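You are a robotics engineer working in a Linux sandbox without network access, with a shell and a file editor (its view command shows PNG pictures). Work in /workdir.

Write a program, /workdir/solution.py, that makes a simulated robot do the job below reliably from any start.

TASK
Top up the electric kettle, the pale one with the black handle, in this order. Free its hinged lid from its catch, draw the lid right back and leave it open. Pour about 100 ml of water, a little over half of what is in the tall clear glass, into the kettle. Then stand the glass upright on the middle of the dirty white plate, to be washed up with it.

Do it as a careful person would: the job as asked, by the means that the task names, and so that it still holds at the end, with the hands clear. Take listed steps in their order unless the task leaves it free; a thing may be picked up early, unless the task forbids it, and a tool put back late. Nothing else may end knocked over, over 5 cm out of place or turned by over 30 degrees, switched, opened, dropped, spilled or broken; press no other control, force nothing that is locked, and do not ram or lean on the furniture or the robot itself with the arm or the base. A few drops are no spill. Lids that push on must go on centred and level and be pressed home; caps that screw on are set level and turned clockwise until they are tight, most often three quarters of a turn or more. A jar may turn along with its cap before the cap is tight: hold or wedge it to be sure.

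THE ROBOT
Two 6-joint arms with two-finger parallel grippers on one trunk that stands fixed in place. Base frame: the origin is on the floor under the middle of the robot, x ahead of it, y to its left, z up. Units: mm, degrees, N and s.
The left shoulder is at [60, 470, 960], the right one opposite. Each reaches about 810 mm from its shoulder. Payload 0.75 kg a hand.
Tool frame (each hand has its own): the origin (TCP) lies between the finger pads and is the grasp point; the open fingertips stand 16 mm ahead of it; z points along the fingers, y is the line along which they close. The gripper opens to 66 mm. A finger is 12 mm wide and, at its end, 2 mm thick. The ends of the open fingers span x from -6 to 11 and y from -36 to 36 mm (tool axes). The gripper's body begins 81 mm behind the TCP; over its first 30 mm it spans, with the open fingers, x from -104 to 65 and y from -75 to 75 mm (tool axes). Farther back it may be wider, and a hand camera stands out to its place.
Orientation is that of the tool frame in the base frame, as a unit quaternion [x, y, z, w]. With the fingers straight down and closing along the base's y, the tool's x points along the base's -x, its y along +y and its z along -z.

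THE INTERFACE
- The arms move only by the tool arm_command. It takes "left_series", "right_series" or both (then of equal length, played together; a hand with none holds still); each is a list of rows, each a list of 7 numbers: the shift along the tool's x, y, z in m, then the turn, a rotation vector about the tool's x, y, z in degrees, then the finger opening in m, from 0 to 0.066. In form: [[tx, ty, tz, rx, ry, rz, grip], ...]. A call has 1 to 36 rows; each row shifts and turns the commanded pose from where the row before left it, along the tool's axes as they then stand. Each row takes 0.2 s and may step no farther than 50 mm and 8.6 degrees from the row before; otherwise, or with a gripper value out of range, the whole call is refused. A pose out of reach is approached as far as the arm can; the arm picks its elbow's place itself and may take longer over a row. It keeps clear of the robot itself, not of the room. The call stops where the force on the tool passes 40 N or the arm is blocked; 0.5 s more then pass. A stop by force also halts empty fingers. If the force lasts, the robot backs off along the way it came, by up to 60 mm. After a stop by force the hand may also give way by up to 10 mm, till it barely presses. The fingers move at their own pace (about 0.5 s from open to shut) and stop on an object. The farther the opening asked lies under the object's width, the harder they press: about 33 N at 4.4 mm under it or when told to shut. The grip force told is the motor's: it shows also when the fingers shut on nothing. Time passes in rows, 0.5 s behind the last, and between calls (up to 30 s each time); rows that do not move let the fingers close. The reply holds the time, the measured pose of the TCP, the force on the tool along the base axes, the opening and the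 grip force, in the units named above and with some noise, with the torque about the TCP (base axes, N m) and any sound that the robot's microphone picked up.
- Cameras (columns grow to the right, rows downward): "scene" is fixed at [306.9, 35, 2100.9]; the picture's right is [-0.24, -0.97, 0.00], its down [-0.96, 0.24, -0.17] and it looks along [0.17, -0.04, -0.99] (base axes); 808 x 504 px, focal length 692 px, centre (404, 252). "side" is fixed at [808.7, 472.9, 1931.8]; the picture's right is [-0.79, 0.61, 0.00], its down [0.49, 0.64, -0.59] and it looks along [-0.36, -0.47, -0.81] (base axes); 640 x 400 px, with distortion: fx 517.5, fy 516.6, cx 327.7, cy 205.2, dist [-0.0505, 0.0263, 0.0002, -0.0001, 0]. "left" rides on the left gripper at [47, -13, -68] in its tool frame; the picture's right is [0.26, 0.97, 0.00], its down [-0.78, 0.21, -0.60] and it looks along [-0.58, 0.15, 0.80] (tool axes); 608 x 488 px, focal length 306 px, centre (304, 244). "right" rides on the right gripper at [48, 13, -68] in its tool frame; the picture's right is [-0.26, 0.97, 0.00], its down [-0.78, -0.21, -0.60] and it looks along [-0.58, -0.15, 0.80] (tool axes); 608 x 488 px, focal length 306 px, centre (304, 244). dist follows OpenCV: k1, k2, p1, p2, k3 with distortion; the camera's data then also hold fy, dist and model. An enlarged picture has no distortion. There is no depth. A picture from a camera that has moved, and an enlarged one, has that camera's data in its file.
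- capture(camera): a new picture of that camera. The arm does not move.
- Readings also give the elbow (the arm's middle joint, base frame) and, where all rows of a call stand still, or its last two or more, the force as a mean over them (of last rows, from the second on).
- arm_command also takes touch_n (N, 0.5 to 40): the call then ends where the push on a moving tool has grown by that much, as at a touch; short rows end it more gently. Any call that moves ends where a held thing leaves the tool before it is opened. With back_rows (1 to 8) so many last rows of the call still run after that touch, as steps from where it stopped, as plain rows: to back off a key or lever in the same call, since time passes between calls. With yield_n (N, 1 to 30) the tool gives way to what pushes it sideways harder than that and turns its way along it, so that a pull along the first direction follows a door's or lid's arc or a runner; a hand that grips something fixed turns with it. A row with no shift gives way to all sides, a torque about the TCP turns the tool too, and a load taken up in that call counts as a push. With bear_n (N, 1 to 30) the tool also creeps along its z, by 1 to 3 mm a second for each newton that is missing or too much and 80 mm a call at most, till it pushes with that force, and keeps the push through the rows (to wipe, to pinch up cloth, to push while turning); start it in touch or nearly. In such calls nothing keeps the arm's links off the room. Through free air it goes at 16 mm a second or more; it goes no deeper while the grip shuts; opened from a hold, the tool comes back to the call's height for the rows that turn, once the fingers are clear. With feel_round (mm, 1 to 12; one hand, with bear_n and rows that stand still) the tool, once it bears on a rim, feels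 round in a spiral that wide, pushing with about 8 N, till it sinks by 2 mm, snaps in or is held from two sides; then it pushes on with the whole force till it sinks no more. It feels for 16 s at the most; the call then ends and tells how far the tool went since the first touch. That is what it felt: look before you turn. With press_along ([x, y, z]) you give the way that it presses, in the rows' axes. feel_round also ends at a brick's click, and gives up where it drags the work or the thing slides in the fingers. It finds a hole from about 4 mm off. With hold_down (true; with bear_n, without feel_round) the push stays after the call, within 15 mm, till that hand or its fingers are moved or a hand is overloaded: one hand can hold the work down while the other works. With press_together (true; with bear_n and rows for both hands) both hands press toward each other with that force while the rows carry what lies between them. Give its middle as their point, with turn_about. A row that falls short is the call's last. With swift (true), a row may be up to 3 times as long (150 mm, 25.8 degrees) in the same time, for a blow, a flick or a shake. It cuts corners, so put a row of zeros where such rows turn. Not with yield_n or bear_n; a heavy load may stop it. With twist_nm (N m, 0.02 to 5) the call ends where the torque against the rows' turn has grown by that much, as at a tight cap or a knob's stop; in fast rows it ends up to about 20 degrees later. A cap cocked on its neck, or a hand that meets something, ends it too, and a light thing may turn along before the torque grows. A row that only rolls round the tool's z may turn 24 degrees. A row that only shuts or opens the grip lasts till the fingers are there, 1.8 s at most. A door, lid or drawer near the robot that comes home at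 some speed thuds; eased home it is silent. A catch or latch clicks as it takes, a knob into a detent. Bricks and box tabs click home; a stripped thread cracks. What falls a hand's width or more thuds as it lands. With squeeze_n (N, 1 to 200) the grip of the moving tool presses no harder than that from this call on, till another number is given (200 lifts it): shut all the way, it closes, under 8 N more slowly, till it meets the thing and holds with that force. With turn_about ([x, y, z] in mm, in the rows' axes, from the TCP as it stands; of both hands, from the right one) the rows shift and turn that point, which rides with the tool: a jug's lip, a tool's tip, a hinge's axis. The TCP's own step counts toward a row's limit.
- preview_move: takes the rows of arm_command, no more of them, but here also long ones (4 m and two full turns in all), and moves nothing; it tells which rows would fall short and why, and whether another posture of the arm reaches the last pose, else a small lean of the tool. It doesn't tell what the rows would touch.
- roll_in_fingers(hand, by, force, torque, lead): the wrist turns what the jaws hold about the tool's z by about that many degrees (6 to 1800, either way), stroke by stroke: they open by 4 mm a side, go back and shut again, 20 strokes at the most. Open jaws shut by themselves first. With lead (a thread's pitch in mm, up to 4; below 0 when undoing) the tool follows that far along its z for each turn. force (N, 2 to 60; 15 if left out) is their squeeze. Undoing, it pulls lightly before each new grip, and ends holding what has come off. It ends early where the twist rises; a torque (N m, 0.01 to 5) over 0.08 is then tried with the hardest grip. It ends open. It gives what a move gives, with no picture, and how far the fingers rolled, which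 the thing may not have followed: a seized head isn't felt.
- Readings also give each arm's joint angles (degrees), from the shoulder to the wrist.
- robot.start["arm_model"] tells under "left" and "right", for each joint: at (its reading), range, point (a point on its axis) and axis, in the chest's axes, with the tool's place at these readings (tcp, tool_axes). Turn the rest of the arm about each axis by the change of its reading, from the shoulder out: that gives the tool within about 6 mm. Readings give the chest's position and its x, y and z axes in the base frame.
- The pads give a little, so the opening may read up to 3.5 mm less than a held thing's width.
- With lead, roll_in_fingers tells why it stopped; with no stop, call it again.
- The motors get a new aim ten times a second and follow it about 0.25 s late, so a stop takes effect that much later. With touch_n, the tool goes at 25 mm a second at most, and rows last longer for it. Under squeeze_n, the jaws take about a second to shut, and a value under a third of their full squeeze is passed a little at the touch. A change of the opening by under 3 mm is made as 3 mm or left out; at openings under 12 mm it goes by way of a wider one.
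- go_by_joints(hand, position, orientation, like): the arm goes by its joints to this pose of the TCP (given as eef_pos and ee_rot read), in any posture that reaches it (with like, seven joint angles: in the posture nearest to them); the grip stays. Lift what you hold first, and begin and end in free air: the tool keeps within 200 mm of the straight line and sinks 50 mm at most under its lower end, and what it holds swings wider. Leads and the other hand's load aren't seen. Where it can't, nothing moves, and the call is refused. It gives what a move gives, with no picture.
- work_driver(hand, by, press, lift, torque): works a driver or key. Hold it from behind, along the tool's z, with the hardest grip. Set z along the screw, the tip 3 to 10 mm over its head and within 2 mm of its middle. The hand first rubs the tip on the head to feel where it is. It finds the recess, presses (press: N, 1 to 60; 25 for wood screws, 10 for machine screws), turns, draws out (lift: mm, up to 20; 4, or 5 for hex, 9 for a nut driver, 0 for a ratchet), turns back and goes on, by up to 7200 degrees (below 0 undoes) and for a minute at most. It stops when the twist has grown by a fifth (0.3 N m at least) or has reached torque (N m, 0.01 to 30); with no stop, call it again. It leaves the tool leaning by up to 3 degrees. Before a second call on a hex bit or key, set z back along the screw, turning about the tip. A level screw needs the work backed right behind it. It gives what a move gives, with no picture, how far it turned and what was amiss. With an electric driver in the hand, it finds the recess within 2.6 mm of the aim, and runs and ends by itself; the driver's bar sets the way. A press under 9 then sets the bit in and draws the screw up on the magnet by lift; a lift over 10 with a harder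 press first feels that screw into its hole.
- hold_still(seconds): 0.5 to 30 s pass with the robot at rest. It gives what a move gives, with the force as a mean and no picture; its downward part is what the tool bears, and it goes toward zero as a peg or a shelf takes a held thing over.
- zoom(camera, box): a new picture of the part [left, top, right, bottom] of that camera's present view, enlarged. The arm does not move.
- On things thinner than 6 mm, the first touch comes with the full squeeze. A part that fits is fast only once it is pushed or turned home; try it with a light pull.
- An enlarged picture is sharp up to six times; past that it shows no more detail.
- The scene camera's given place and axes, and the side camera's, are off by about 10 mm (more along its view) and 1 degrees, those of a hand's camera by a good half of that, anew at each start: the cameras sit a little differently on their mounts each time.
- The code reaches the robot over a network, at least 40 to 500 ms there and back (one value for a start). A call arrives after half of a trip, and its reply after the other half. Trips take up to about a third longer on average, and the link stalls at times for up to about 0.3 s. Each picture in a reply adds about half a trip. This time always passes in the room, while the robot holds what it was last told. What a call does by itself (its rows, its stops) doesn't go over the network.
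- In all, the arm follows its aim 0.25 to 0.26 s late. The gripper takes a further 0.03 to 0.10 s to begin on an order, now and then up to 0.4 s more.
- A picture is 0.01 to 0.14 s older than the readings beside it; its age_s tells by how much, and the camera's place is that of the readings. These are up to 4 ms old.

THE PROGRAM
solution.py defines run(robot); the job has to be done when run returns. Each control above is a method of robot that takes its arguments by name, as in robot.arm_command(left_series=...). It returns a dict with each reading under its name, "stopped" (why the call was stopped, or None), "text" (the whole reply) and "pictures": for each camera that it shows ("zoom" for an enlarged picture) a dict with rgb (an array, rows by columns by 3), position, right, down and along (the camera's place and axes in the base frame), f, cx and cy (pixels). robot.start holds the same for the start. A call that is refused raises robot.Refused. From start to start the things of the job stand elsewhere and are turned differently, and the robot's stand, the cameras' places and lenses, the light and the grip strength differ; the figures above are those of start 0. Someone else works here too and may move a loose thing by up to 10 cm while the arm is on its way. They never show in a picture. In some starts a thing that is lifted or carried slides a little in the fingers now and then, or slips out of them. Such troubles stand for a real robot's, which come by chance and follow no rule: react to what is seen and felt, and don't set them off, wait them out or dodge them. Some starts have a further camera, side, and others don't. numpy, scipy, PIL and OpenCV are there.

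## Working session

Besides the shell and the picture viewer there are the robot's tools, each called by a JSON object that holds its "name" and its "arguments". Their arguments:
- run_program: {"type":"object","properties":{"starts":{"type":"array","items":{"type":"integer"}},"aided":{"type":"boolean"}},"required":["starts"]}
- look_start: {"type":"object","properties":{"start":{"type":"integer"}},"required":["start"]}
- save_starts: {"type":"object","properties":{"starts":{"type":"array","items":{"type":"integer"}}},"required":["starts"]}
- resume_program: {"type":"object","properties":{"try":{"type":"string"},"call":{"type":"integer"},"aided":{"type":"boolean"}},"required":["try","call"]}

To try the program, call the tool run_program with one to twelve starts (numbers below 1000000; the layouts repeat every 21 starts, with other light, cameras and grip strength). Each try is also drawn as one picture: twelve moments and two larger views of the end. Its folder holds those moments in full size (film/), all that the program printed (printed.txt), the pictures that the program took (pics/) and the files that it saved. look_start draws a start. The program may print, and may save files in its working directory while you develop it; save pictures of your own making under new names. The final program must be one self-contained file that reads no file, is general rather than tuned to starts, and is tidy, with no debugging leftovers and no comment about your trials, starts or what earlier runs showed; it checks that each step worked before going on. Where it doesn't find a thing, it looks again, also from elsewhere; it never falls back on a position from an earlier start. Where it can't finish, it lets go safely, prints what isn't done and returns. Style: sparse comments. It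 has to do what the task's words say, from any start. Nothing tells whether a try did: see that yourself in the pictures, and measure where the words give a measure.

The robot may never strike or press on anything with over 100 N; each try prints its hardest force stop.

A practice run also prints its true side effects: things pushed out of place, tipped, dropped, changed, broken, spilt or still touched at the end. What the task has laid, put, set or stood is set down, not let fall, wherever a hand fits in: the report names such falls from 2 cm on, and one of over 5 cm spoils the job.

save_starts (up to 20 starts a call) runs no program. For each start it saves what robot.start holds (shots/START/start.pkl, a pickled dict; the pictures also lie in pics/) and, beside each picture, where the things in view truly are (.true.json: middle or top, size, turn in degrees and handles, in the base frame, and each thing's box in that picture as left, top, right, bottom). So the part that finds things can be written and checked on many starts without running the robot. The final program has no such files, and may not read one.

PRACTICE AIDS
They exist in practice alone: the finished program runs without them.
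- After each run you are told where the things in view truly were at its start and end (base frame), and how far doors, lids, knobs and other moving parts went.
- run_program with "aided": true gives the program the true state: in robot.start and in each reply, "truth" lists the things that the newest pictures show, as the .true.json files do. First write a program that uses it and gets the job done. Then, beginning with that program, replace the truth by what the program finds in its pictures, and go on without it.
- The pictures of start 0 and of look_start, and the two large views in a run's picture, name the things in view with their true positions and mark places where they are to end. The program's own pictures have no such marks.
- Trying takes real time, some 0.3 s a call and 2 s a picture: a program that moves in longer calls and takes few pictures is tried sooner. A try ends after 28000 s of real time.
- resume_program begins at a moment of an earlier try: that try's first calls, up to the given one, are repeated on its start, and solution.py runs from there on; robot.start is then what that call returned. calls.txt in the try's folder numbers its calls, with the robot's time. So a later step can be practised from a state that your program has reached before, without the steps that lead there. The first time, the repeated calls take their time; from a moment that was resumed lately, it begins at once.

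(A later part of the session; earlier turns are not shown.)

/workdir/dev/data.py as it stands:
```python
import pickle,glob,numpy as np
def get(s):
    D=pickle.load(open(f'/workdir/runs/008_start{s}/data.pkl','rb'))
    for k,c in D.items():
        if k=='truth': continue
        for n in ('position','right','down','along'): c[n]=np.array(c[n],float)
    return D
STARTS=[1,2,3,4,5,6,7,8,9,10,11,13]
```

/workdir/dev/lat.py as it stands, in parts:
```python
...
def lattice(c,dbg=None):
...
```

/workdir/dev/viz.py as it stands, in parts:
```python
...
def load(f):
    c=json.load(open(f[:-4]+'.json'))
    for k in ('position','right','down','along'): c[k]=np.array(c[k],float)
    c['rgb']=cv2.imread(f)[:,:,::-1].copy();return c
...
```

View /workdir/pics/z.png

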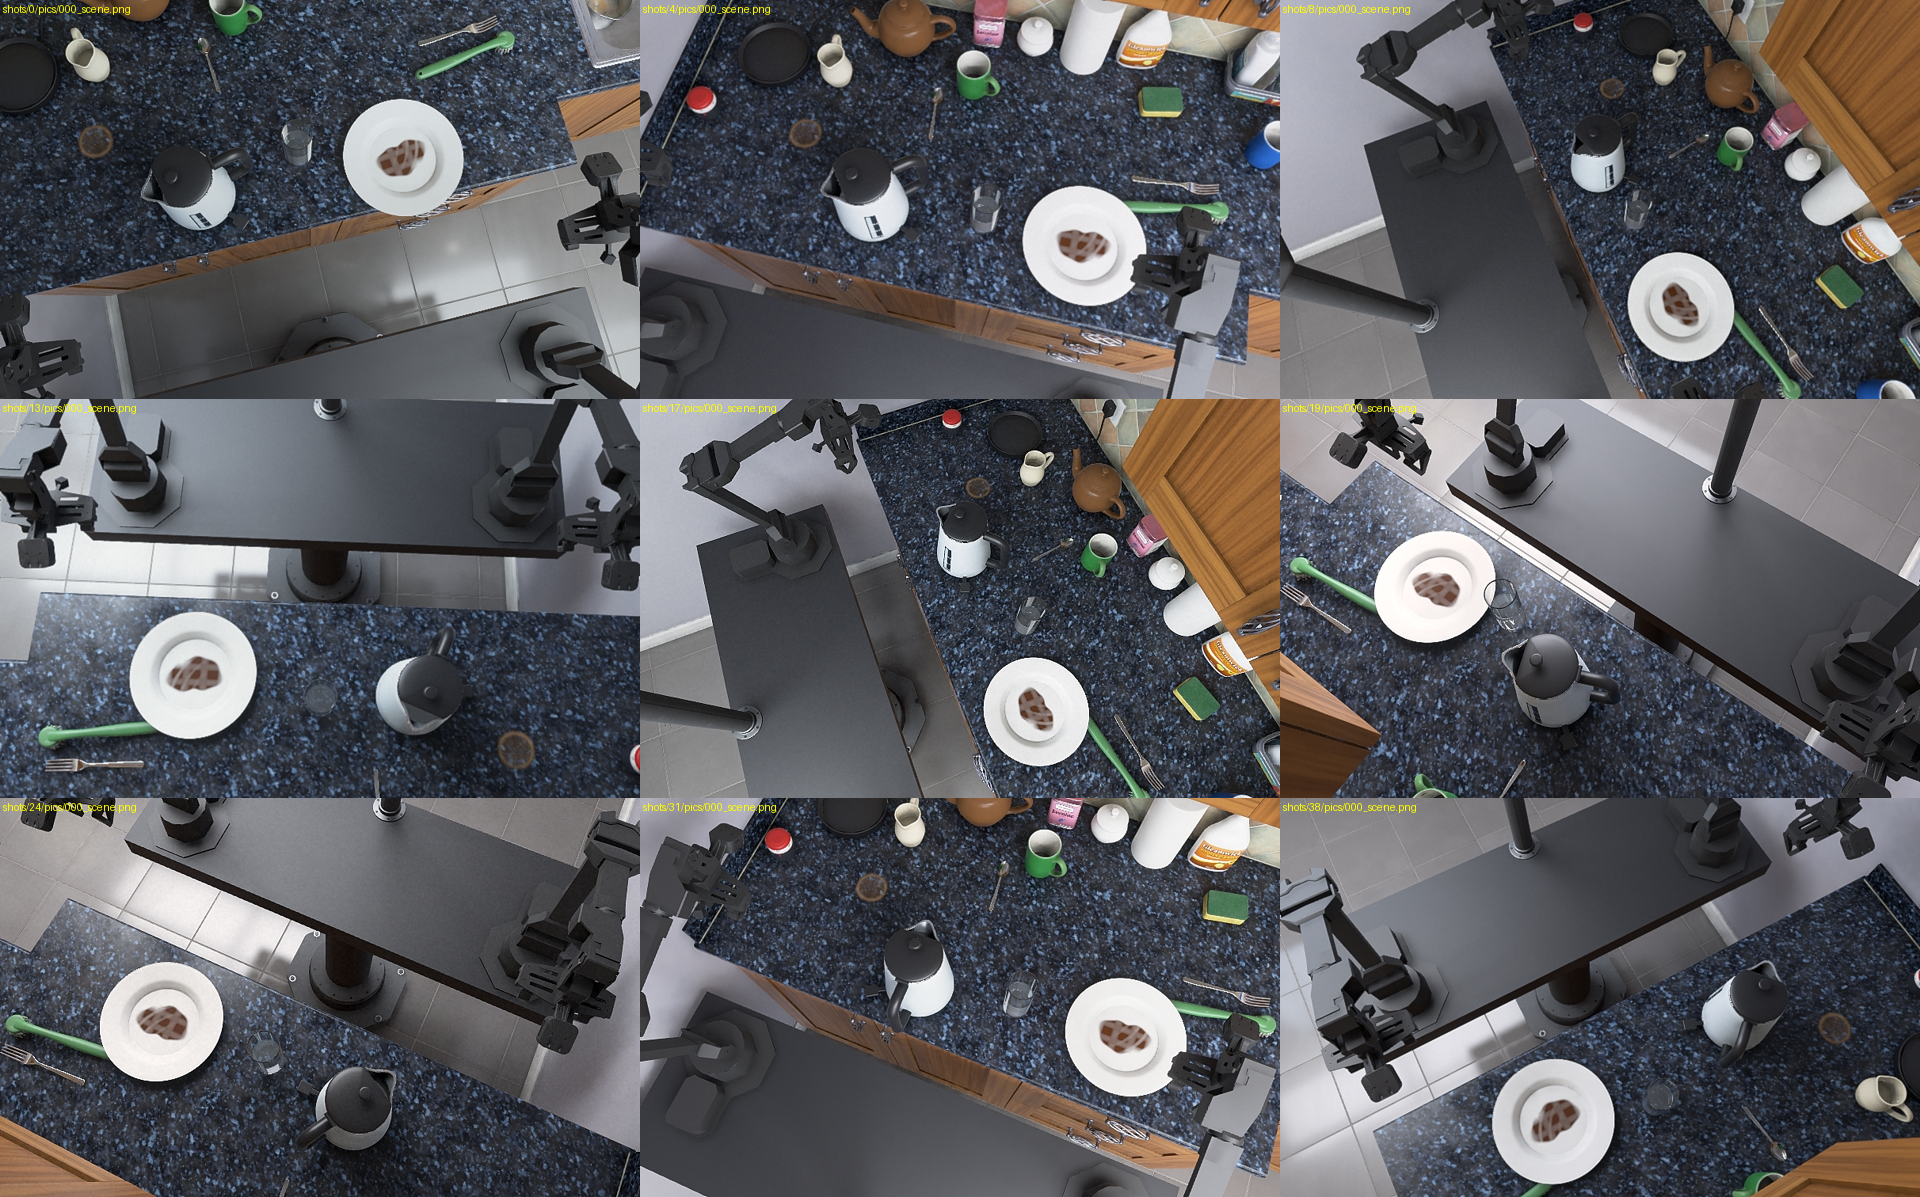

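```bash
cd /workdir/dev; cat > see.py <<'E'
import cv2
import numpy as np
from scipy import ndimage as ndi
from scipy.spatial.transform import Rotation as Rot

COUNTER = 910.0
UP = np.array([0.0, 0.0, 1.0])
K = 6                                     # points per stroke of an outline
RNG = np.random.default_rng(0)


def unit(v):
    return v / np.maximum(np.linalg.norm(v, axis=-1, keepdims=True), 1e-9)


def xyz(x, y, z):
    return np.stack(np.broadcast_arrays(x, y, z), -1).astype(float)


def spin(degrees):
    return Rot.from_rotvec(degrees, degrees=True).as_matrix()


class View:
    """A picture with the place and axes of its camera."""

    def __init__(self, picture):
        self.rgb = np.asarray(picture['rgb'])[..., :3]
        self.f = picture['f']
        self.centre = np.array([picture['cx'], picture['cy']])
        self.eye = np.array(picture['position'], float)
        self.axes = np.array([picture[k] for k in ('right', 'down', 'along')], float).T
        self.clear = np.ones(self.rgb.shape[:2], np.float32)
        self.blurs = {}

    def project(self, points):
        d = (points - self.eye) @ self.axes
        return d[..., :2] / np.maximum(d[..., 2:], 5) * self.f + self.centre

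    def blurred(self, sigma):
        if sigma not in self.blurs:
            self.blurs[sigma] = np.log(cv2.GaussianBlur(self.rgb.astype(np.float32), (0, 0), sigma) + 15)
        return self.blurs[sigma]

    @staticmethod
    def read(image, uv, border=cv2.BORDER_REPLICATE):
        grid = (uv.reshape(len(uv), -1, 2) - 0.5).astype(np.float32)
        out = cv2.remap(image, grid, None, cv2.INTER_LINEAR, borderMode=border)
        return out.reshape(uv.shape[:-1] + image.shape[2:])

    def shown(self, uv):
        return self.read(self.clear, uv, cv2.BORDER_CONSTANT)

    def edge_strength(self, uv, sigma):
        """How well each stroke lies on a step or a thin line, from 0 to 1."""
        t = unit(uv[..., -1:, :] - uv[..., :1, :])
        n = np.stack([t[..., 1], -t[..., 0]], -1) * (sigma * 1.3 + 0.3)
        a, b, c = (self.read(self.blurred(sigma), uv + s * n) for s in (-1, 0, 1))
        step, line = np.einsum('mgkc->mgc', a - c) / K, np.einsum('mgkc->mgc', a + c - 2 * b) / K
        e = np.sqrt(np.einsum('mgc->mg', step ** 2 + 0.6 * line ** 2) / 3)
        return e / (e + 0.15)


def steps(a, b, strokes):
    return a + (b - a) * (np.arange(strokes * K).reshape(strokes, K) + 0.5) / (strokes * K)


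def ring(r, z, strokes, a=-np.pi, b=np.pi):
    t = steps(a, b, strokes)
    return xyz(r * np.cos(t), r * np.sin(t), z)


def flanks(eye, r0, z0, r1, z1, strokes):
    """The two outline edges of an upright cone, seen from each eye."""
    slope = (r1 - r0) / (z1 - z0)
    cos = (r0 + slope * (eye[:, 2] - z0)) / np.hypot(eye[:, 0], eye[:, 1]).clip(1e-6)
    t = np.arctan2(eye[:, 1], eye[:, 0])[:, None] + np.arccos(cos.clip(-1, 1))[:, None] * [-1, 1]
    t, z = t[:, :, None, None], steps(z0, z1, strokes)
    r = r0 + slope * (z - z0)
    return xyz(r * np.cos(t), r * np.sin(t), z).reshape(len(eye), -1, K, 3), (np.abs(cos) < 1)[:, None]


def facing(eye, strokes, rise=0.0):
    """Whether the wall of a round thing faces the eye at each stroke."""
    mid = strokes[..., K // 2, :]
    return ((unit(mid * [1, 1, 0]) + rise * UP) * (eye[:, None] - mid)).sum(-1) > 0


def gather(count, parts):
    strokes = [np.broadcast_to(s, (count,) + s.shape[-3:]) for s, _ in parts]
    weights = [np.broadcast_to(w, s.shape[:2]) for s, (_, w) in zip(strokes, parts)]
    return np.concatenate(strokes, 1), np.concatenate(weights, 1).astype(float)


def glass_radius(z):
    return GR0 + (GR1 - GR0) * z / 150


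GR0, GR1, GRW, GZW, GH = 29.2, 31.5, 28.5, 13.0, 149.3


def glass_outline(eye, x):
    sides, seen = flanks(eye, glass_radius(15), 15, glass_radius(148), 148, 9)
    floor, foot = ring(GRW, GZW, 16), ring(GR0 - 0.7, 1, 12)
    return gather(len(x), [(sides, seen), (ring(GR1 - 0.8, GH, 16), 1),
                           (floor, 1.5 * facing(eye, floor, 0.1)), (foot, 0.4 * facing(eye, foot, 0.1))])


def place(view, outline, x):
    """Pixels and weights of an outline for each row of x: place (3), turn (3), then its own numbers."""
    R = spin(x[:, 3:6])
    eye = np.einsum('mji,mj->mi', R, view.eye - x[:, :3])
    strokes, weight = outline(eye, x)
    d = (strokes.reshape(len(x), -1, 3) - eye[:, None]) @ (R.transpose(0, 2, 1) @ view.axes)
    uv = d[..., :2] / np.maximum(d[..., 2:], 5) * view.f + view.centre
    return uv.reshape(strokes.shape[:3] + (2,)), weight


def match(view, outline, x, sigma):
    """Mean edge strength along the outline, with hidden parts counted as plain."""
    uv, weight = place(view, outline, x)
    seen = view.shown(uv[:, :, K // 2])
    e = view.edge_strength(uv, sigma) * seen + 0.3 * (1 - seen)
    return (e * weight).sum(1) / weight.sum(1).clip(1e-6)


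def climb(score, x, spread, sigmas, count=250, rounds=4):
    """Cross-entropy search from x, through ever sharper pictures."""
    free = np.flatnonzero(spread)
    start, x, cov = np.array(x, float), np.array(x, float), np.eye(len(free))
    spread = np.asarray(spread, float)[free]
    for sigma in sigmas:
        for _ in range(rounds):
            d = RNG.standard_normal((count, len(free))) @ np.linalg.cholesky(cov).T
            d[0] = 0
            tries = np.tile(x, (count, 1))
            tries[:, free] += d * spread
            value = score(tries, sigma) - 0.003 * (((tries - start)[:, free] / spread) ** 2).sum(1)
            best = np.argsort(-value)[:count // 10]
            w = np.log(len(best) + 0.5) - np.log(np.arange(len(best)) + 1)
            w /= w.sum()
            x = w @ tries[best]
            cov = 0.25 * cov + 0.75 * (d[best].T * w) @ d[best] + 1e-7 * np.eye(len(free))
    return x, float(score(x[None], sigmas[-1])[0])


# ---- hand camera on its mount

def nominal_mount(side):
    along = unit(np.array([-0.576, 0.154 * side, 0.803]))
    right = unit(np.array([0.258 * side, 0.966, 0.0]))
    right = unit(right - along * (right @ along))
    return np.array([47.2, -12.7 * side, -67.8]), np.stack([right, np.cross(along, right), along], 1)


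def finger_edges(opening):
    out = []
    for s in (1, -1):
        for a, b, n in (((-1.6, 0, 16), (-21.3, 5.4, -40), 8), ((8.55, 0, 16), (-1.6, 0, 16), 2),
                        ((14.6, 14.9, -14), (8.55, 2, 16), 6)):
            a, b = ((np.array(p) + [0, opening / 2, 0]) * [1, s, 1] for p in (a, b))
            out.append(a + (b - a) * steps(0.05, 0.95, n)[:, ::s, None])
    return np.concatenate(out)


def fit_mount(pictures, side):
    """Place and axes of a hand's camera in the tool frame, from the outlines of its fingers."""
    eye, axes = nominal_mount(side)

    def score(x, sigma):
        total = 0
        for view, opening in pictures:
            d = (finger_edges(opening).reshape(-1, 3) - (eye + x[:, :3] @ axes.T)[:, None]) @ (spin(x[:, 3:]) @ axes)
            uv = (d[..., :2] / np.maximum(d[..., 2:], 5) * view.f + view.centre).reshape(len(x), -1, K, 2)
            t = unit(uv[..., -1:, :] - uv[..., :1, :])
            n = np.stack([-t[..., 1], t[..., 0]], -1) * (sigma * 1.3 + 0.3)
            g = view.blurred(sigma)
            step = (view.read(g, uv + n) - view.read(g, uv - n)).mean((2, 3))
            total = total + (step / (np.abs(step) + 0.4)).mean(1)
        return total / len(pictures)

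    fits = [climb(score, np.zeros(6), [4.5, 4.5, 9, 0.35, 0.35, 0.35], (8, 4, 2, 1, 0.7)) for _ in range(3)]
    x, value = max(fits, key=lambda fit: fit[1])
    return eye + axes @ x[:3], spin(x[3:]) @ axes, value


def finger_cover(view, tcp, R, opening):
    for s in (1, -1):
        corners = [(-4, -1.5, 18), (11, -1.5, 18), (11, 4, 18), (-4, 4, 18), (-27, 5, -50), (-27, 33, -50),
                   (22, 2, -25), (20, 23, -25), (22, 5, -45), (22, 33, -45)]
        points = tcp + ((np.array(corners) + [0, opening / 2, 0]) * [1, s, 1]) @ R.T
        cv2.fillConvexPoly(view.clear, cv2.convexHull(view.project(points).astype(np.int32)), 0)
E
cat > t1.py <<'E'
from data import *;from viz import grid,draw,gam
from see import *
import lat,time,pickle
np.set_printoptions(suppress=True,linewidth=150)
OUT={}
for s in STARTS:
    D=get(s)
    for h,k,side,others in (('left','cl',1,('k1','k2')),('right','cr',-1,('g0','g1','g2'))):
        t=time.time()
        e,A,v=fit_mount([(View(D[j]),D[j]['opening']) for j in (k,k+'2',others[0]) if j in D],side)
        e0,A0=nominal_mount(side)
        print(s,h,(e-e0).round(1),Rot.from_matrix(A@A0.T).as_rotvec(degrees=True).round(2),round(v,2),round(time.time()-t,1))
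        for j in (k,)+others:
            c=D[j];Aw=c['R']@A;c=dict(c,right=Aw[:,0],down=Aw[:,1],along=Aw[:,2]);o=lat.lattice(c)
            if o is None: print('   ',j,None);continue
            print('   ',j,Rot.from_matrix(o['E']).as_rotvec(degrees=True).round(2),o['sig'].round(2),o['n'],round(o['rms'],2),'wall',round(o['k']*100+(c['p']+o['E']@c['R']@e)[0],1),c['q'].round())
            OUT[s,j]=(e,A,o['E'])
pickle.dump(OUT,open('cal.pkl','wb'))
E
python3 t1.py
```

```text
1 left [-4.1  6.7  3.4] [-0.32 -0.35 -0.  ] 0.62 0.5
    cl [ 0.12 -0.53  0.18] [0.01 0.05 0.03] (2050, 1967, 6809) 0.31 wall 1103.0 [-16. -44. 106.   3.  53.  -2.]
    k1 [-0.03 -0.62  0.08] [0.01 0.06 0.03] (1792, 1724, 6225) 0.29 wall 1102.1 [-27.  -4.  80.   1.  64.  -0.]
    k2 [ 0.03 -0.48 -0.13] [0.01 0.04 0.02] (2002, 1862, 6919) 0.3 wall 1102.7 [-27.   3.  80.   0.  46.  -0.]
1 right [ 9.4  3.6 -5.6] [ 0.08  0.45 -0.16] 0.64 0.5
    cr [-1.62 -0.39  1.26] [0.01 0.06 0.02] (2296, 2158, 5876) 0.28 wall 1104.3 [ 15. -44. 107.  -2.  53.   2.]
    g0 [-1.1  -0.66  1.27] [0.02 0.05 0.04] (1385, 1451, 4811) 0.28 wall 1102.0 [ 33.  -3. 107.  -1.  27.   0.]
    g1 [-1.38 -0.86  0.78] [0.02 0.05 0.04] (953, 1223, 3963) 0.3 wall 1101.7 [ 33.   6. 112.  -1.   3.   0.]
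    g2 [-1.36 -1.06  0.54] [0.02 0.05 0.04] (840, 986, 3799) 0.29 wall 1101.1 [ 33.  15. 103.   0.   3.  -1.]
2 left [ 1.4 -0.9 -3.1] [-0.16 -0.23 -0.13] 0.55 0.5
    cl [-0.08 -1.87  2.91] [0.01 0.05 0.02] (2198, 2137, 5438) 0.28 wall 1102.8 [-16. -44. 107.   3.  53.  -2.]
    k1 [ 1.37 -2.29  3.2 ] [0.02 0.06 0.04] (1592, 1652, 5131) 0.27 wall 1099.7 [-23. -21.  98.   0.  63.  -0.]
    k2 [ 0.85 -1.75  1.86] [0.01 0.05 0.03] (1865, 1790, 5401) 0.31 wall 1103.5 [-23. -14.  98.   0.  44.  -0.]
2 right [-7.5  1.5  2.5] [-0.07  0.22 -0.21] 0.6 0.5
    cr [ 3.16  2.32 -0.09] [0.01 0.05 0.02] (1861, 1734, 6154) 0.3 wall 1100.9 [ 15. -44. 106.  -2.  54.   2.]
    g0 [ 1.52  3.62 -2.01] [0.02 0.04 0.03] (1663, 1779, 6925) 0.31 wall 1098.3 [41.  6. 96. -1. 29.  0.]
    g1 [ 1.54  3.79 -2.07] [0.02 0.04 0.03] (1216, 1373, 6380) 0.32 wall 1096.4 [ 41.  14. 100.  -1.   6.   0.]
    g2 [ 1.45  4.4  -1.77] [0.02 0.05 0.05] (859, 977, 5289) 0.41 wall 1101.2 [41. 24. 89.  0.  8. -0.]
3 left [ 0.4 -5.  -6.7] [ 0.22 -0.19 -0.03] 0.57 0.7
    cl [-1.88  0.91  0.87] [0.01 0.06 0.02] (1987, 1968, 5406) 0.29 wall 1151.4 [-16. -44. 107.   3.  53.  -2.]
    k1 [-1.18  0.61  1.67] [0.02 0.08 0.03] (1442, 1420, 4137) 0.28 wall 1151.5 [-24.  -7.  85.   1.  63.  -1.]
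    k2 [-1.42  0.96  1.28] [0.01 0.05 0.02] (1620, 1584, 4881) 0.29 wall 1151.3 [-24.  -0.  84.   1.  45.  -1.]
3 right [-8.6  3.6  4.7] [ 0.19  0.12 -0.16] 0.62 0.7
    cr [-0.57  0.32  1.52] [0.01 0.06 0.02] (1879, 1729, 4748) 0.29 wall 1152.9 [ 16. -44. 107.  -3.  53.   2.]
    g0 [-0.16  0.51  0.83] [0.02 0.06 0.05] (1247, 1437, 3927) 0.29 wall 1147.6 [45.  9. 91. -1. 30.  1.]
    g1 [-0.33  0.13 -0.15] [0.02 0.06 0.05] (946, 1094, 3427) 0.31 wall 1147.0 [45. 18. 95.  0.  7. -0.]
    g2 [-0.32  0.04 -0.12] [0.03 0.06 0.07] (689, 827, 3183) 0.3 wall 1145.9 [45. 27. 83.  0. 10. -0.]
4 left [ 1.   1.7 -4.4] [ 0.34 -0.12 -0.41] 0.61 0.7
    cl [-2.22  0.7   0.71] [0.01 0.05 0.03] (2137, 1992, 6746) 0.29 wall 1001.5 [-16. -44. 106.   2.  53.  -2.]
    k1 [-1.21  1.34  1.35] [0.02 0.07 0.03] (1321, 1282, 4121) 0.36 wall 1001.6 [-47. -19.  96.   1.  63.  -1.]
    k2 [-1.43  1.7   1.3 ] [0.02 0.05 0.03] (1211, 1208, 4412) 0.34 wall 1001.7 [-47. -13.  98.   1.  44.  -1.]
4 right [ 0.3 -0.4  1.9] [ 0.08  0.18 -0.47] 0.6 0.7
    cr [ 3.72 -0.01  0.64] [0.01 0.05 0.02] (2087, 2067, 5663) 0.28 wall 1005.1 [ 16. -44. 107.  -2.  53.   2.]
    g0 [ 3.57  1.82 -1.53] [0.02 0.05 0.04] (1395, 1544, 4912) 0.32 wall 1002.3 [ 40. -30. 130.  -1.  30.   0.]
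    g1 [ 3.23  1.73 -2.57] [0.02 0.05 0.04] (1003, 1284, 4279) 0.32 wall 1000.6 [ 41. -19. 140.  -4.   0.   4.]
    g2 [ 3.13  1.63 -2.9 ] [0.02 0.06 0.04] (790, 981, 4354) 0.33 wall 999.1 [ 41.  -8. 133.  -1.  -3.   0.]
5 left [-4.   2.4 11.4] [-0.23  0.15 -0.3 ] 0.6 0.5
    cl [ 0.22  0.74 -0.15] [0.01 0.05 0.02] (2313, 2188, 6823) 0.32 wall 1100.4 [-15. -44. 107.   2.  53.  -2.]
    k1 [ 0.21  0.25 -0.3 ] [0.01 0.07 0.03] (1731, 1579, 5257) 0.29 wall 1100.8 [-27. -21.  98.   0.  64.  -0.]
    k2 [0.33 0.54 0.01] [0.01 0.05 0.02] (1967, 1767, 5884) 0.31 wall 1101.0 [-28. -14.  98.   1.  43.  -0.]
5 right [ 3.9 -0.7  3.1] [-0.41  0.09  0.04] 0.63 0.5
    cr [-2.8   0.53 -0.07] [0.01 0.05 0.02] (2375, 2236, 6733) 0.28 wall 1099.2 [ 16. -44. 107.  -3.  53.   2.]
    g0 [-2.54 -0.52  1.77] [0.02 0.04 0.03] (1442, 1633, 5670) 0.3 wall 1101.4 [39. 13. 86. -0. 31. -0.]
    g1 [-2.59 -0.28  2.42] [0.02 0.04 0.04] (984, 1386, 4836) 0.33 wall 1104.8 [39. 21. 90.  0.  9. -0.]
    g2 [-2.51 -0.44  2.23] [0.02 0.04 0.04] (775, 1050, 4074) 0.33 wall 1104.5 [39. 30. 78.  1. 13. -1.]
6 left [-3.3  2.2 -3.4] [-0.33 -0.24  0.1 ] 0.58 0.5
    cl [ 3.1  -2.96  1.01] [0.01 0.05 0.03] (2059, 1997, 4833) 0.29 wall 1104.2 [-15. -44. 107.   2.  53.  -2.]
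    k1 [ 2.83 -3.61  0.06] [0.01 0.06 0.03] (1694, 1645, 4343) 0.3 wall 1101.8 [-29.  -6.  83.   0.  64.  -0.]
    k2 [ 2.69 -3.61 -0.64] [0.01 0.04 0.03] (1633, 1530, 4393) 0.29 wall 1105.1 [-29.   1.  83.   1.  45.  -1.]
6 right [-8.4 -3.8  5.1] [-0.5  -0.05  0.25] 0.64 0.5
    cr [ 3.22  2.15 -0.38] [0.01 0.05 0.02] (1689, 1636, 6183) 0.29 wall 1101.0 [ 17. -44. 107.  -3.  53.   3.]
    g0 [ 1.54  3.25 -2.3 ] [0.02 0.05 0.04] (1411, 1471, 5401) 0.3 wall 1097.1 [ 41.   0. 103.  -2.  28.   2.]
    g1 [ 1.5   3.19 -2.7 ] [0.02 0.05 0.04] (1038, 1127, 5000) 0.31 wall 1093.9 [ 41.   9. 108. -11.   3.  11.]
    g2 [ 1.57  3.02 -2.73] [0.03 0.05 0.07] (599, 768, 4417) 0.35 wall 1091.2 [41. 18. 98. -4.  5.  4.]
7 left [ 1.8 -1.3 10. ] [ 0.39  0.13 -0.57] 0.56 0.5
    cl [ 1.06  1.65 -1.86] [0.01 0.05 0.02] (2152, 2051, 5488) 0.29 wall 1019.1 [-16. -44. 107.   3.  53.  -3.]
    k1 [ 1.13  1.22 -2.34] [0.02 0.08 0.03] (858, 1124, 3020) 0.42 wall 1010.5 [-55. -16.  93.   1.  63.  -1.]
    k2 [ 1.39  0.81 -1.71] [0.02 0.06 0.03] (933, 1075, 3048) 0.41 wall 1009.7 [-55.  -9.  93.   2.  44.  -1.]
7 right [ 9.8 -4.2 -9.2] [-0.2   0.11  0.59] 0.62 0.5
    cr [ 5.87  0.99 -2.54] [0.01 0.05 0.02] (2076, 2078, 5897) 0.27 wall 1003.7 [ 16. -44. 107.  -3.  53.   3.]
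    g0 [ 4.69  2.38 -4.43] [0.02 0.06 0.04] (1230, 1289, 4474) 0.27 wall 1002.8 [ 34. -20. 123.  -2.  27.   2.]
    g1 [ 5.05  2.64 -3.7 ] [0.02 0.05 0.04] (953, 1020, 4024) 0.29 wall 1001.7 [ 34. -10. 130.  -2.  -1.   2.]
    g2 [ 5.04  2.58 -3.93] [0.02 0.05 0.05] (731, 850, 3902) 0.3 wall 1002.2 [ 33.   0. 123.  -1.  -2.   0.]
8 left [-9.2  2.3  8.7] [ 0.18 -0.19 -0.2 ] 0.55 0.5
    cl [ 1.79 -0.88  0.87] [0.01 0.04 0.02] (2254, 2196, 6882) 0.31 wall 1001.5 [-16. -44. 106.   2.  53.  -2.]
    k1 [ 1.58 -2.09  0.58] [0.01 0.07 0.02] (1648, 1593, 5550) 0.38 wall 999.8 [-40. -30. 105.   0.  65.  -0.]
    k2 [ 1.56 -1.62 -0.06] [0.01 0.04 0.02] (1539, 1505, 5669) 0.37 wall 1002.2 [-41. -24. 107.   0.  44.  -0.]
8 right [ 1.3  5.1 -5.3] [-0.04 -0.01 -0.04] 0.64 0.5
    cr [-3.02 -2.64  0.79] [0.01 0.05 0.02] (2261, 2159, 5880) 0.26 wall 1005.5 [ 16. -44. 107.  -2.  53.   2.]
    g0 [-0.88 -3.56  2.65] [0.02 0.06 0.04] (1096, 1267, 3686) 0.31 wall 1006.8 [ 51. -12. 117.  -2.  26.   1.]
    g1 [-0.74 -3.53  2.42] [0.02 0.06 0.05] (829, 986, 3403) 0.32 wall 1006.7 [ 51.  -2. 122.  -4.   0.   4.]
    g2 [-0.79 -3.67  2.44] [0.03 0.06 0.07] (600, 756, 3071) 0.32 wall 1006.4 [ 51.   7. 114.  -3.  -0.   3.]
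9 left [ 2.1 -3.   2.5] [-0.2  -0.29  0.39] 0.63 0.5
    cl [-1.44  0.42 -0.97] [0.01 0.05 0.02] (2277, 2226, 5916) 0.28 wall 1052.0 [-17. -44. 107.   3.  53.  -3.]
    k1 [-2.02  0.41 -0.9 ] [0.02 0.07 0.04] (1416, 1419, 3884) 0.26 wall 1050.7 [-15. -10.  87.   0.  62.  -0.]
    k2 [-1.91  0.54 -0.29] [0.01 0.04 0.03] (1969, 1834, 5210) 0.27 wall 1050.5 [-15.  -3.  87.   1.  44.  -1.]
9 right [ 5.9  9.  -2.8] [-0.03  0.19 -0.03] 0.64 0.4
    cr [2.02 1.27 0.07] [0.01 0.05 0.02] (2359, 2306, 6282) 0.27 wall 1052.1 [ 16. -44. 107.  -2.  53.   2.]
    g0 [ 1.37  2.21 -1.21] [0.02 0.04 0.04] (1413, 1584, 5079) 0.31 wall 1048.0 [46.  6. 96. -1. 29.  1.]
    g1 [ 1.4   1.91 -1.78] [0.02 0.05 0.04] (952, 1198, 4418) 0.3 wall 1046.5 [46. 15. 99. -4.  6.  3.]
    g2 [ 1.3   2.32 -1.48] [0.03 0.06 0.06] (745, 874, 3889) 0.31 wall 1046.8 [46. 24. 88. -2.  8.  2.]
10 left [1.3 2.2 8.5] [-0.43  0.15  0.68] 0.56 0.7
    cl [ 3.57 -0.6   0.01] [0.01 0.04 0.03] (2370, 2276, 6569) 0.3 wall 1000.0 [-16. -44. 107.   2.  53.  -2.]
    k1 [ 2.41 -2.28 -0.93] [0.02 0.06 0.02] (1246, 1341, 4242) 0.39 wall 997.1 [-51. -25. 101.   1.  64.  -1.]
    k2 [ 2.53 -2.36 -1.4 ] [0.02 0.04 0.03] (1207, 1280, 4311) 0.4 wall 999.6 [-51. -19. 102.   1.  44.  -0.]
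10 right [  2.9   4.1 -10.1] [ 0.03  0.05 -0.03] 0.58 0.7
    cr [ 0.99  1.14 -1.25] [0.01 0.07 0.02] (1988, 1907, 4779) 0.28 wall 1001.3 [ 16. -44. 107.  -3.  53.   2.]
    g0 [-0.02  1.43 -0.93] [0.02 0.05 0.05] (1269, 1382, 4107) 0.32 wall 999.4 [ 45. -32. 131.  -1.  30.   1.]
    g1 [ 0.22  1.82 -0.37] [0.02 0.05 0.05] (882, 1045, 3477) 0.31 wall 1003.5 [ 45. -20. 140.  -4.  -0.   4.]
    g2 [ 0.28  1.71 -0.65] [0.03 0.07 0.07] (602, 800, 3204) 0.31 wall 1003.9 [ 45.  -9. 134.  -0.  -4.  -0.]
11 left [-4.6  0.6  8. ] [ 0.16 -0.07 -0.51] 0.59 0.5
    cl [ 1.23 -0.32  0.45] [0.01 0.06 0.02] (2071, 2059, 5316) 0.32 wall 1151.0 [-16. -44. 107.   2.  53.  -2.]
    k1 [ 1.25 -0.83  0.06] [0.02 0.07 0.04] (1622, 1634, 4633) 0.28 wall 1149.9 [-21. -14.  91.   1.  63.  -1.]
    k2 [ 1.33 -0.58 -0.17] [0.01 0.05 0.03] (1871, 1860, 5392) 0.31 wall 1151.4 [-21.  -8.  92.  -0.  44.   0.]
11 right [ 4.7  0.  -0.4] [-0.09  0.12  0.26] 0.6 0.4
    cr [ 6.57 -0.37 -2.07] [0.01 0.06 0.02] (2215, 2309, 5549) 0.29 wall 1157.7 [ 16. -44. 106.  -2.  53.   2.]
    g0 [ 5.65  1.97 -4.09] [0.02 0.05 0.04] (1300, 1479, 4096) 0.3 wall 1155.4 [40. 14. 85. -1. 32.  1.]
    g1 [ 6.1   2.49 -3.49] [0.02 0.05 0.04] (915, 1259, 3738) 0.32 wall 1156.1 [40. 22. 89. -0. 10. -0.]
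    g2 [ 6.11  2.4  -3.45] [0.02 0.05 0.04] (749, 998, 3562) 0.35 wall 1155.9 [40. 31. 76. -0. 13.  0.]
13 left [ 2.3 -4.6 -2.8] [-0.18 -0.02  0.09] 0.55 0.5
    cl [-1.49  0.35  0.17] [0.01 0.05 0.02] (2165, 2120, 6629) 0.3 wall 1103.8 [-16. -44. 107.   3.  53.  -3.]
    k1 [-1.4   0.53  0.58] [0.02 0.06 0.03] (1533, 1444, 5807) 0.31 wall 1102.8 [-28.  -9.  86.   1.  63.  -0.]
    k2 [-1.43  0.86  0.63] [0.01 0.05 0.02] (1712, 1698, 5927) 0.3 wall 1103.1 [-28.  -2.  86.   1.  44.  -0.]
13 right [-10.    0.3   4.8] [ 0.15  0.09 -0.28] 0.66 0.5
    cr [-5.61 -1.    1.92] [0.01 0.04 0.02] (1828, 1693, 5269) 0.29 wall 1101.1 [ 16. -44. 106.  -3.  53.   2.]
    g0 [-4.42 -2.8   3.93] [0.02 0.04 0.03] (1444, 1527, 5249) 0.31 wall 1101.0 [43.  8. 92. -2. 30.  2.]
    g1 [-4.6  -3.    3.54] [0.02 0.04 0.04] (1018, 1295, 4724) 0.33 wall 1103.9 [43. 16. 97. -1.  7.  1.]
    g2 [-4.61 -3.1   3.49] [0.02 0.05 0.04] (687, 932, 3904) 0.31 wall 1104.3 [42. 26. 85. -1.  9.  0.]
```

```bash
cd /workdir/dev; cat >> data.py <<'E'
def hview(s,D,j):
    import see
    e,A,E=pickle.load(open('/workdir/dev/cal.pkl','rb'))[s,j];c=D[j];v=see.View(c);R=E@c['R']
    v.eye=c['p']+R@e;v.axes=R@A;see.finger_cover(v,c['p'],R,c['opening']);v.tcp=c['p'];v.R=R;return v
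def overlay(v,outline,x,s=1,g=.7):
    import see,cv2
    from viz import gam
    im=gam(v.rgb,g).copy();im[v.clear==0]=im[v.clear==0]//2+np.array([60,0,0],np.uint8)
    im=cv2.resize(im,None,fx=s,fy=s,interpolation=cv2.INTER_CUBIC)
    uv,w=see.place(v,outline,np.array(x,float)[None])
    for st,ww in zip(uv[0],w[0]):
        if ww>0:
            for u in st[::2]:
                if np.abs(u).max()<1e4: cv2.circle(im,(int(u[0]*s),int(u[1]*s)),1 if s>1 else 0,(0,255,0),-1)
    return im
E
cat > t2.py <<'E'
from data import *;from viz import grid,draw,gam
from see import *
import see,time
np.set_printoptions(suppress=True,linewidth=150)
ims=[];ALL=[]
for s in STARTS:
    D=get(s);g=np.array(D['truth']['tall glass']['centre']);g[2]=910;out=[]
    for j in ('g0','g1','g2'):
        v=hview(s,D,j);t=time.time()
        x0=np.r_[g+RNG.normal(0,[8,8,0]),0,0,0]
        x,val=climb(lambda x,sg:match(v,glass_outline,x,sg),x0,[10,10,4,0,0,0],(5,3,1.8,1))
        out.append(f'{(x[:3]-g).round(1)} {val:.2f}');ALL.append((v,x))
        if j=='g1' and len(ims)<6: ims.append(overlay(v,glass_outline,x,2)[::-1,::-1][260:,260:860])
    print(s,*out,round(time.time()-t,2))
grid(ims,3)
for name,vals in (('GR0',np.arange(28,30.6,.25)),('GR1',np.arange(30.5,33,.25)),('GRW',np.arange(26,31,.5)),('GZW',np.arange(11,16,.5)),('GH',np.arange(147.5,151,.5))):
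    old=getattr(see,name);r=[]
    for a in vals:
        setattr(see,name,a);r.append(np.mean([climb(lambda x,sg:match(v,glass_outline,x,sg),x,[1,1,1,0,0,0],(1,),60,4)[1] for v,x in ALL]))
    setattr(see,name,vals[np.argmax(r)]);print(name,vals[np.argmax(r)],np.round(r,3))
E
python3 t2.py
```

```text
1 [-2.1 -1.2 -0.4] 0.70 [-0.6  1.5 -1.5] 0.54 [-0.8  1.8 -1.5] 0.50 0.18
2 [-5.1  4.6  4.3] 0.67 [-6.9  6.6  4.2] 0.49 [-7.   8.2  3.3] 0.46 0.2
3 [-5.9  1.6  1.9] 0.63 [-5.1  5.6 -0.4] 0.58 [-5.3  5.8 -0.1] 0.51 0.21
4 [-0.7  1.5 -3.6] 0.65 [-2.9  5.6 -3.7] 0.49 [-4.   8.1 -4.1] 0.47 0.21
5 [-2.  -4.7  3.7] 0.70 [ 1.7 -7.6  3.8] 0.52 [ 1.7 -7.6  3.3] 0.47 0.2
6 [-6.1  2.9  6.3] 0.69 [-8.   7.3  6.2] 0.56 [-7.9  6.9  6.4] 0.54 0.22
7 [-1.3 -1.3 -0.6] 0.66 [-1.   1.1 -1.4] 0.51 [-0.7  1.3 -1.4] 0.49 0.19
8 [ 3.9 -8.1 -2.9] 0.67 [ 3.8 -4.8 -3.4] 0.52 [ 4.1 -5.1 -3.4] 0.49 0.18
9 [-4.7  2.8  0.4] 0.67 [-6.5  4.   0.3] 0.50 [-6.4  5.  -0.3] 0.45 0.19
10 [-1.2  0.5  0.6] 0.63 [-1.4 -2.8  1.9] 0.51 [-0.6 -2.6  2.4] 0.49 0.18
11 [ 1.3 -3.  -4.7] 0.65 [ 2.3  0.1 -6.8] 0.50 [ 2.6  0.5 -6.7] 0.46 0.19
13 [-0.8 -2.4  2.7] 0.68 [ 0.8 -3.4  2.8] 0.54 [ 1.2 -3.3  2.6] 0.49 0.19
GR0 30.25 [0.515 0.525 0.535 0.545 0.553 0.559 0.564 0.567 0.569 0.57  0.57 ]
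GR1 31.5 [0.556 0.562 0.567 0.569 0.57  0.57  0.568 0.567 0.562 0.557]
GRW 30.0 [0.55  0.557 0.562 0.565 0.568 0.57  0.571 0.573 0.574 0.571]
GZW 14.5 [0.528 0.544 0.561 0.568 0.574 0.577 0.581 0.583 0.583 0.581]
GH 149.0 [0.578 0.581 0.582 0.583 0.583 0.582 0.58 ]
```

View /workdir/pics/z.png

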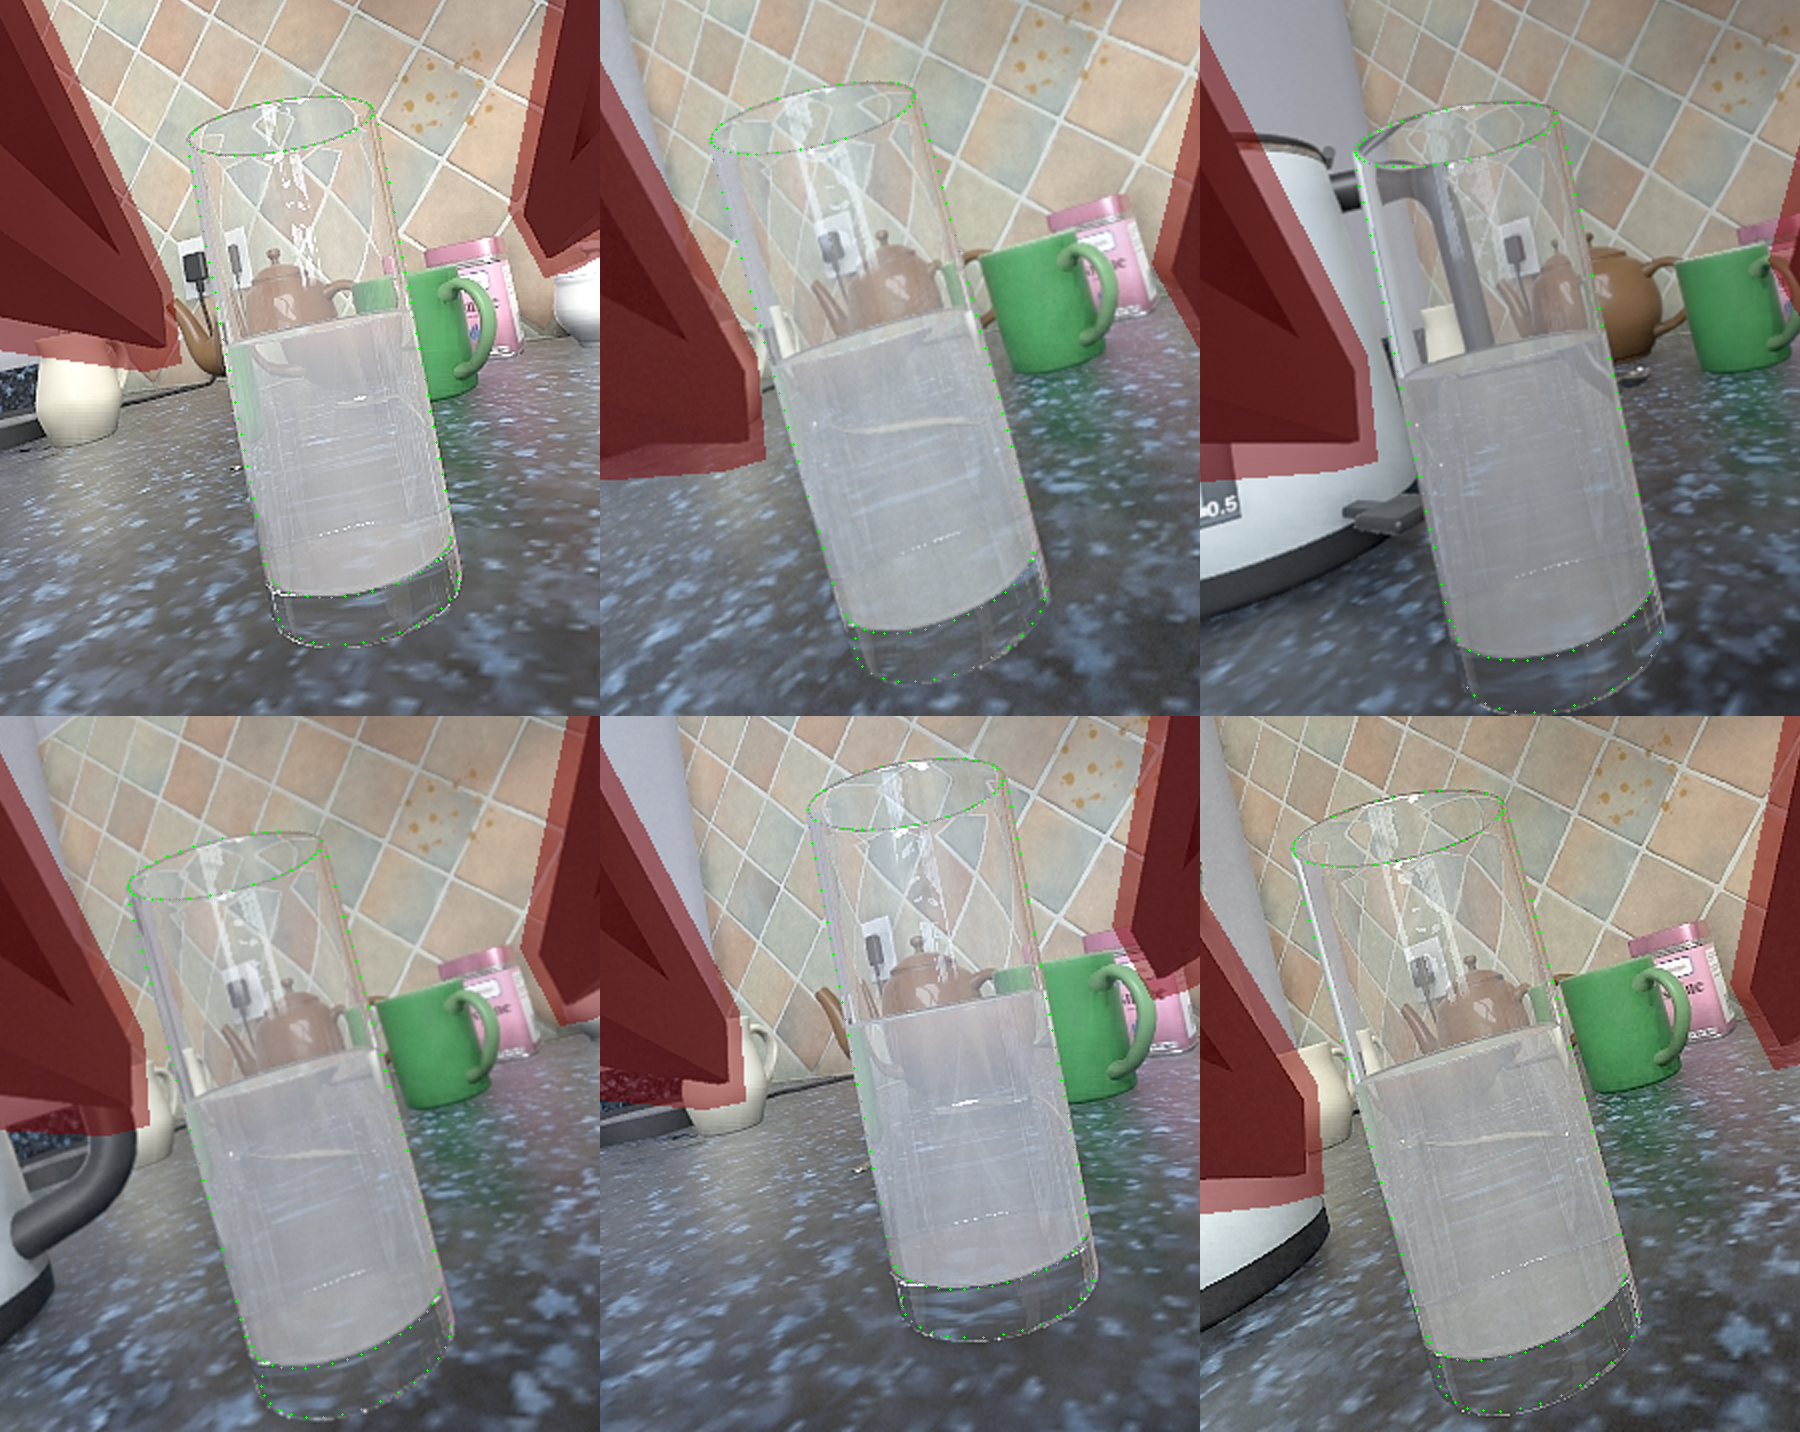

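```bash
cd /workdir/dev; sed -i 's/^GR0, GR1, GRW, GZW, GH = .*/GR0, GR1, GRW, GZW, GH = 30.0, 31.5, 29.7, 14.2, 149.2/; s/ring(GR0 - 0.7, 1, 12)/ring(28.8, 1, 12)/' see.py
cat >> see.py <<'E'


# ---- kettle: x toward its handle, z up from its foot

HINGE = np.array([58.5, 0.0, 199.0])
KNOB = np.array([-16.0, 0.0, 223.0])
HANDLE = np.array([[60, 0, 177], [88, 0, 180], [108, 0, 175], [121, 0, 160], [125, 0, 140], [126, 0, 80],
                   [122, 0, 56], [104, 0, 39], [78, 0, 30]], float)
KP = dict(r0=78.0, r1=58.6, rim=58.0, tip=78.0, wide=0.62, pw=2.0, lid=57.0, lz=199.0, front=-41.0, fz=199.0, band=192.0, base=15.0, hr=11.0, top=196.0, rise=0.0)


def kettle_radius(z):
    return KP['r0'] + (KP['r1'] - KP['r0']) * (z - 20) / 172


def swing(points, angle):
    """Points of the shut lid (1 or M, ..., 3), with the lid opened by each angle."""
    a = np.radians(angle).reshape((-1,) + (1,) * (points.ndim - 2))
    u, v, w = np.moveaxis(points - HINGE, -1, 0)
    return HINGE + xyz(u * np.cos(a) + w * np.sin(a), v, w * np.cos(a) - u * np.sin(a))


def spouted(strokes):
    off = np.abs(np.arctan2(strokes[..., 1], -strokes[..., 0]))
    bump = (1 - off / KP['wide']).clip(0) ** KP['pw']
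    grow = 1 + bump * (KP['tip'] / 58 - 1)
    return strokes * xyz(grow, grow, 1) + bump[..., None] * UP * KP['rise']


def past_body(eye, strokes):
    """Whether the line of sight to each stroke misses the kettle's body."""
    mid = strokes[..., K // 2, :]
    p = mid[:, :, None] + unit(eye[:, None] - mid)[:, :, None] * np.array([10, 30, 60, 100, 150.0])[:, None]
    return ~((np.hypot(p[..., 0], p[..., 1]) < kettle_radius(p[..., 2]) - 2) & (p[..., 2] < 195)).any(-1)


def kettle_outline(eye, x):
    lid_eye = swing(eye[:, None], -x[:, 6])[:, 0]
    sides, seen = flanks(eye, kettle_radius(25), 25, kettle_radius(170), 170, 6)
    base, band = ring(KP['r0'], KP['base'], 20), spouted(ring(KP['r1'], KP['band'], 24))
    rim = spouted(ring(KP['rim'], KP['top'], 24))
    a = np.arccos(KP['front'] / KP['lid'])
    edge = ring(KP['lid'], KP['lz'], 14, -a, a)
    front = xyz(KP['front'], steps(-37, 37, 4), KP['fz'])
    to_eye = unit(lid_eye - KNOB)
    across = unit(np.cross(UP, to_eye))
    t = steps(0, 2 * np.pi, 8)[..., None]
    tall = np.hypot(12.2 * to_eye[:, 2:], 5.5 * np.hypot(to_eye[:, :1], to_eye[:, 1:2])) * np.cross(to_eye, across)
    knob = KNOB + 12.2 * across[:, None, None] * np.cos(t) + tall[:, None, None] * np.sin(t)
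    bar = HANDLE[:-1, None] + np.diff(HANDLE, axis=0)[:, None] * steps(0, 1, 1)[..., None]
    out = KP['hr'] * unit(np.cross(np.diff(HANDLE, axis=0), eye[:, None] - HANDLE[1:]))[:, :, None]
    bar = np.concatenate([bar + out, bar - out], 1)
    shut = x[:, 6:7] < 8
    at_spout = rim[:, K // 2, 0] < -44
    return gather(len(x), [
        (sides, seen), (base, facing(eye, base, 0.116)), (band, 0.7 * facing(eye, band, 0.116)),
        (rim, np.where(at_spout, 1.2, 0.6 * ~shut)), (swing(edge[None], x[:, 6]), 1), (swing(front[None], x[:, 6]), 1.2),
        (swing(knob, x[:, 6]), 0.7 * (lid_eye[:, 2:] > 190)), (bar, past_body(eye, bar))])


def plate_outline(eye, x):
    return gather(len(x), [(ring(134, 24, 36), 1)])
E
cat > t3.py <<'E'
from data import *;from viz import grid,draw,gam
from see import *
import see,time,sys
np.set_printoptions(suppress=True,linewidth=150)
ims=[];ALL=[]
for s in STARTS:
    D=get(s);T=D['truth'];g=np.array(T['kettle lid']['centre']);g[2]=910;out=[];yaw=T['electric kettle']['yaw']
    for j in ('k1','k2','zk'):
        v=hview(s,D,j) if j!='zk' else View(D[j]);t=time.time()
        x0=np.r_[g+RNG.normal(0,[6,6,0]),0,0,yaw+RNG.normal(0,4),0]
        x,val=climb(lambda x,sg:match(v,kettle_outline,x,sg),x0,[10,10,4,0,0,6,0] if j!='zk' else [15,15,10,0,0,6,0],(8,5,3,1.8,1))
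        out.append(f'{(x[:3]-g).round(1)} {x[5]-yaw:.1f} {val:.2f} |');ALL.append((v,x))
        if s in (3,7,13): ims.append(overlay(v,kettle_outline,x,2)[::-1,::-1][400:,300:900] if j!='zk' else overlay(v,kettle_outline,x,1)[:,100:700])
    print(s,*out,round(time.time()-t,2))
grid(ims,3)
pickle.dump([(x) for v,x in ALL],open('kx.pkl','wb'))
E
python3 t3.py
```

```text
1 [-5.1  6.5  3. ] 1.2 0.54 | [2.5 3.6 0.3] 1.1 0.42 | [ 3.8 17.1 25. ] 0.3 0.63 | 0.44
2 [-3.9  6.6 -0.2] 0.7 0.56 | [ 0.5 11.  -0.7] -5.3 0.44 | [-14.9  -7.8  -0.1] -0.9 0.58 | 0.47
3 [-3.9  2.7  2.3] 1.0 0.56 | [-5.9  1.8  2.9] 1.9 0.47 | [ 8.6 24.8 26.3] -0.4 0.54 | 0.44
4 [ 2.1  0.7 -1.2] 1.4 0.54 | [ 1.3  1.7 -0. ] 1.1 0.43 | [-11.   -1.1  -2.8] -1.3 0.56 | 0.45
5 [-5.3 -0.4  3.5] -3.2 0.60 | [-1.9 -0.3  1.6] 7.5 0.41 | [-20.5 -19.   10.9] -5.3 0.54 | 0.45
6 [ 3.  -1.3 -1.8] -0.1 0.48 | [14.2  3.5 -7.3] -10.4 0.40 | [27.4 -6.8 18.6] -7.0 0.51 | 0.42
7 [  3.6 -19.9  -5.6] -1.9 0.59 | [  2.7 -21.9   0.3] -2.0 0.51 | [-48.5  -4.4  32. ] -0.2 0.57 | 0.46
8 [-4.7 -1.7  1.7] -1.0 0.49 | [-0.1  0.6  2.1] -2.6 0.41 | [-10.7   5.6  20.8] 1.3 0.60 | 0.43
9 [-2.4 -3.1  0.6] -3.5 0.53 | [-0.9 -4.8  0.3] -1.4 0.43 | [-18.1   3.4  15.8] 0.4 0.62 | 0.43
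10 [-3.   2.7  2. ] 2.9 0.53 | [ 8.5  1.8 -0. ] 3.7 0.42 | [  2.5 -12.9  12.8] 0.6 0.58 | 0.43
11 [-4.1  3.1  1.5] 7.1 0.52 | [-5.7  3.   2.4] 2.1 0.42 | [ 1.4 20.3 24.7] -4.8 0.52 | 0.43
13 [ 3.  -0.2 -0.2] -0.1 0.55 | [ 0.8 -1.1  1. ] -3.5 0.46 | [21.5  6.7 15.6] -3.1 0.58 | 0.46
```

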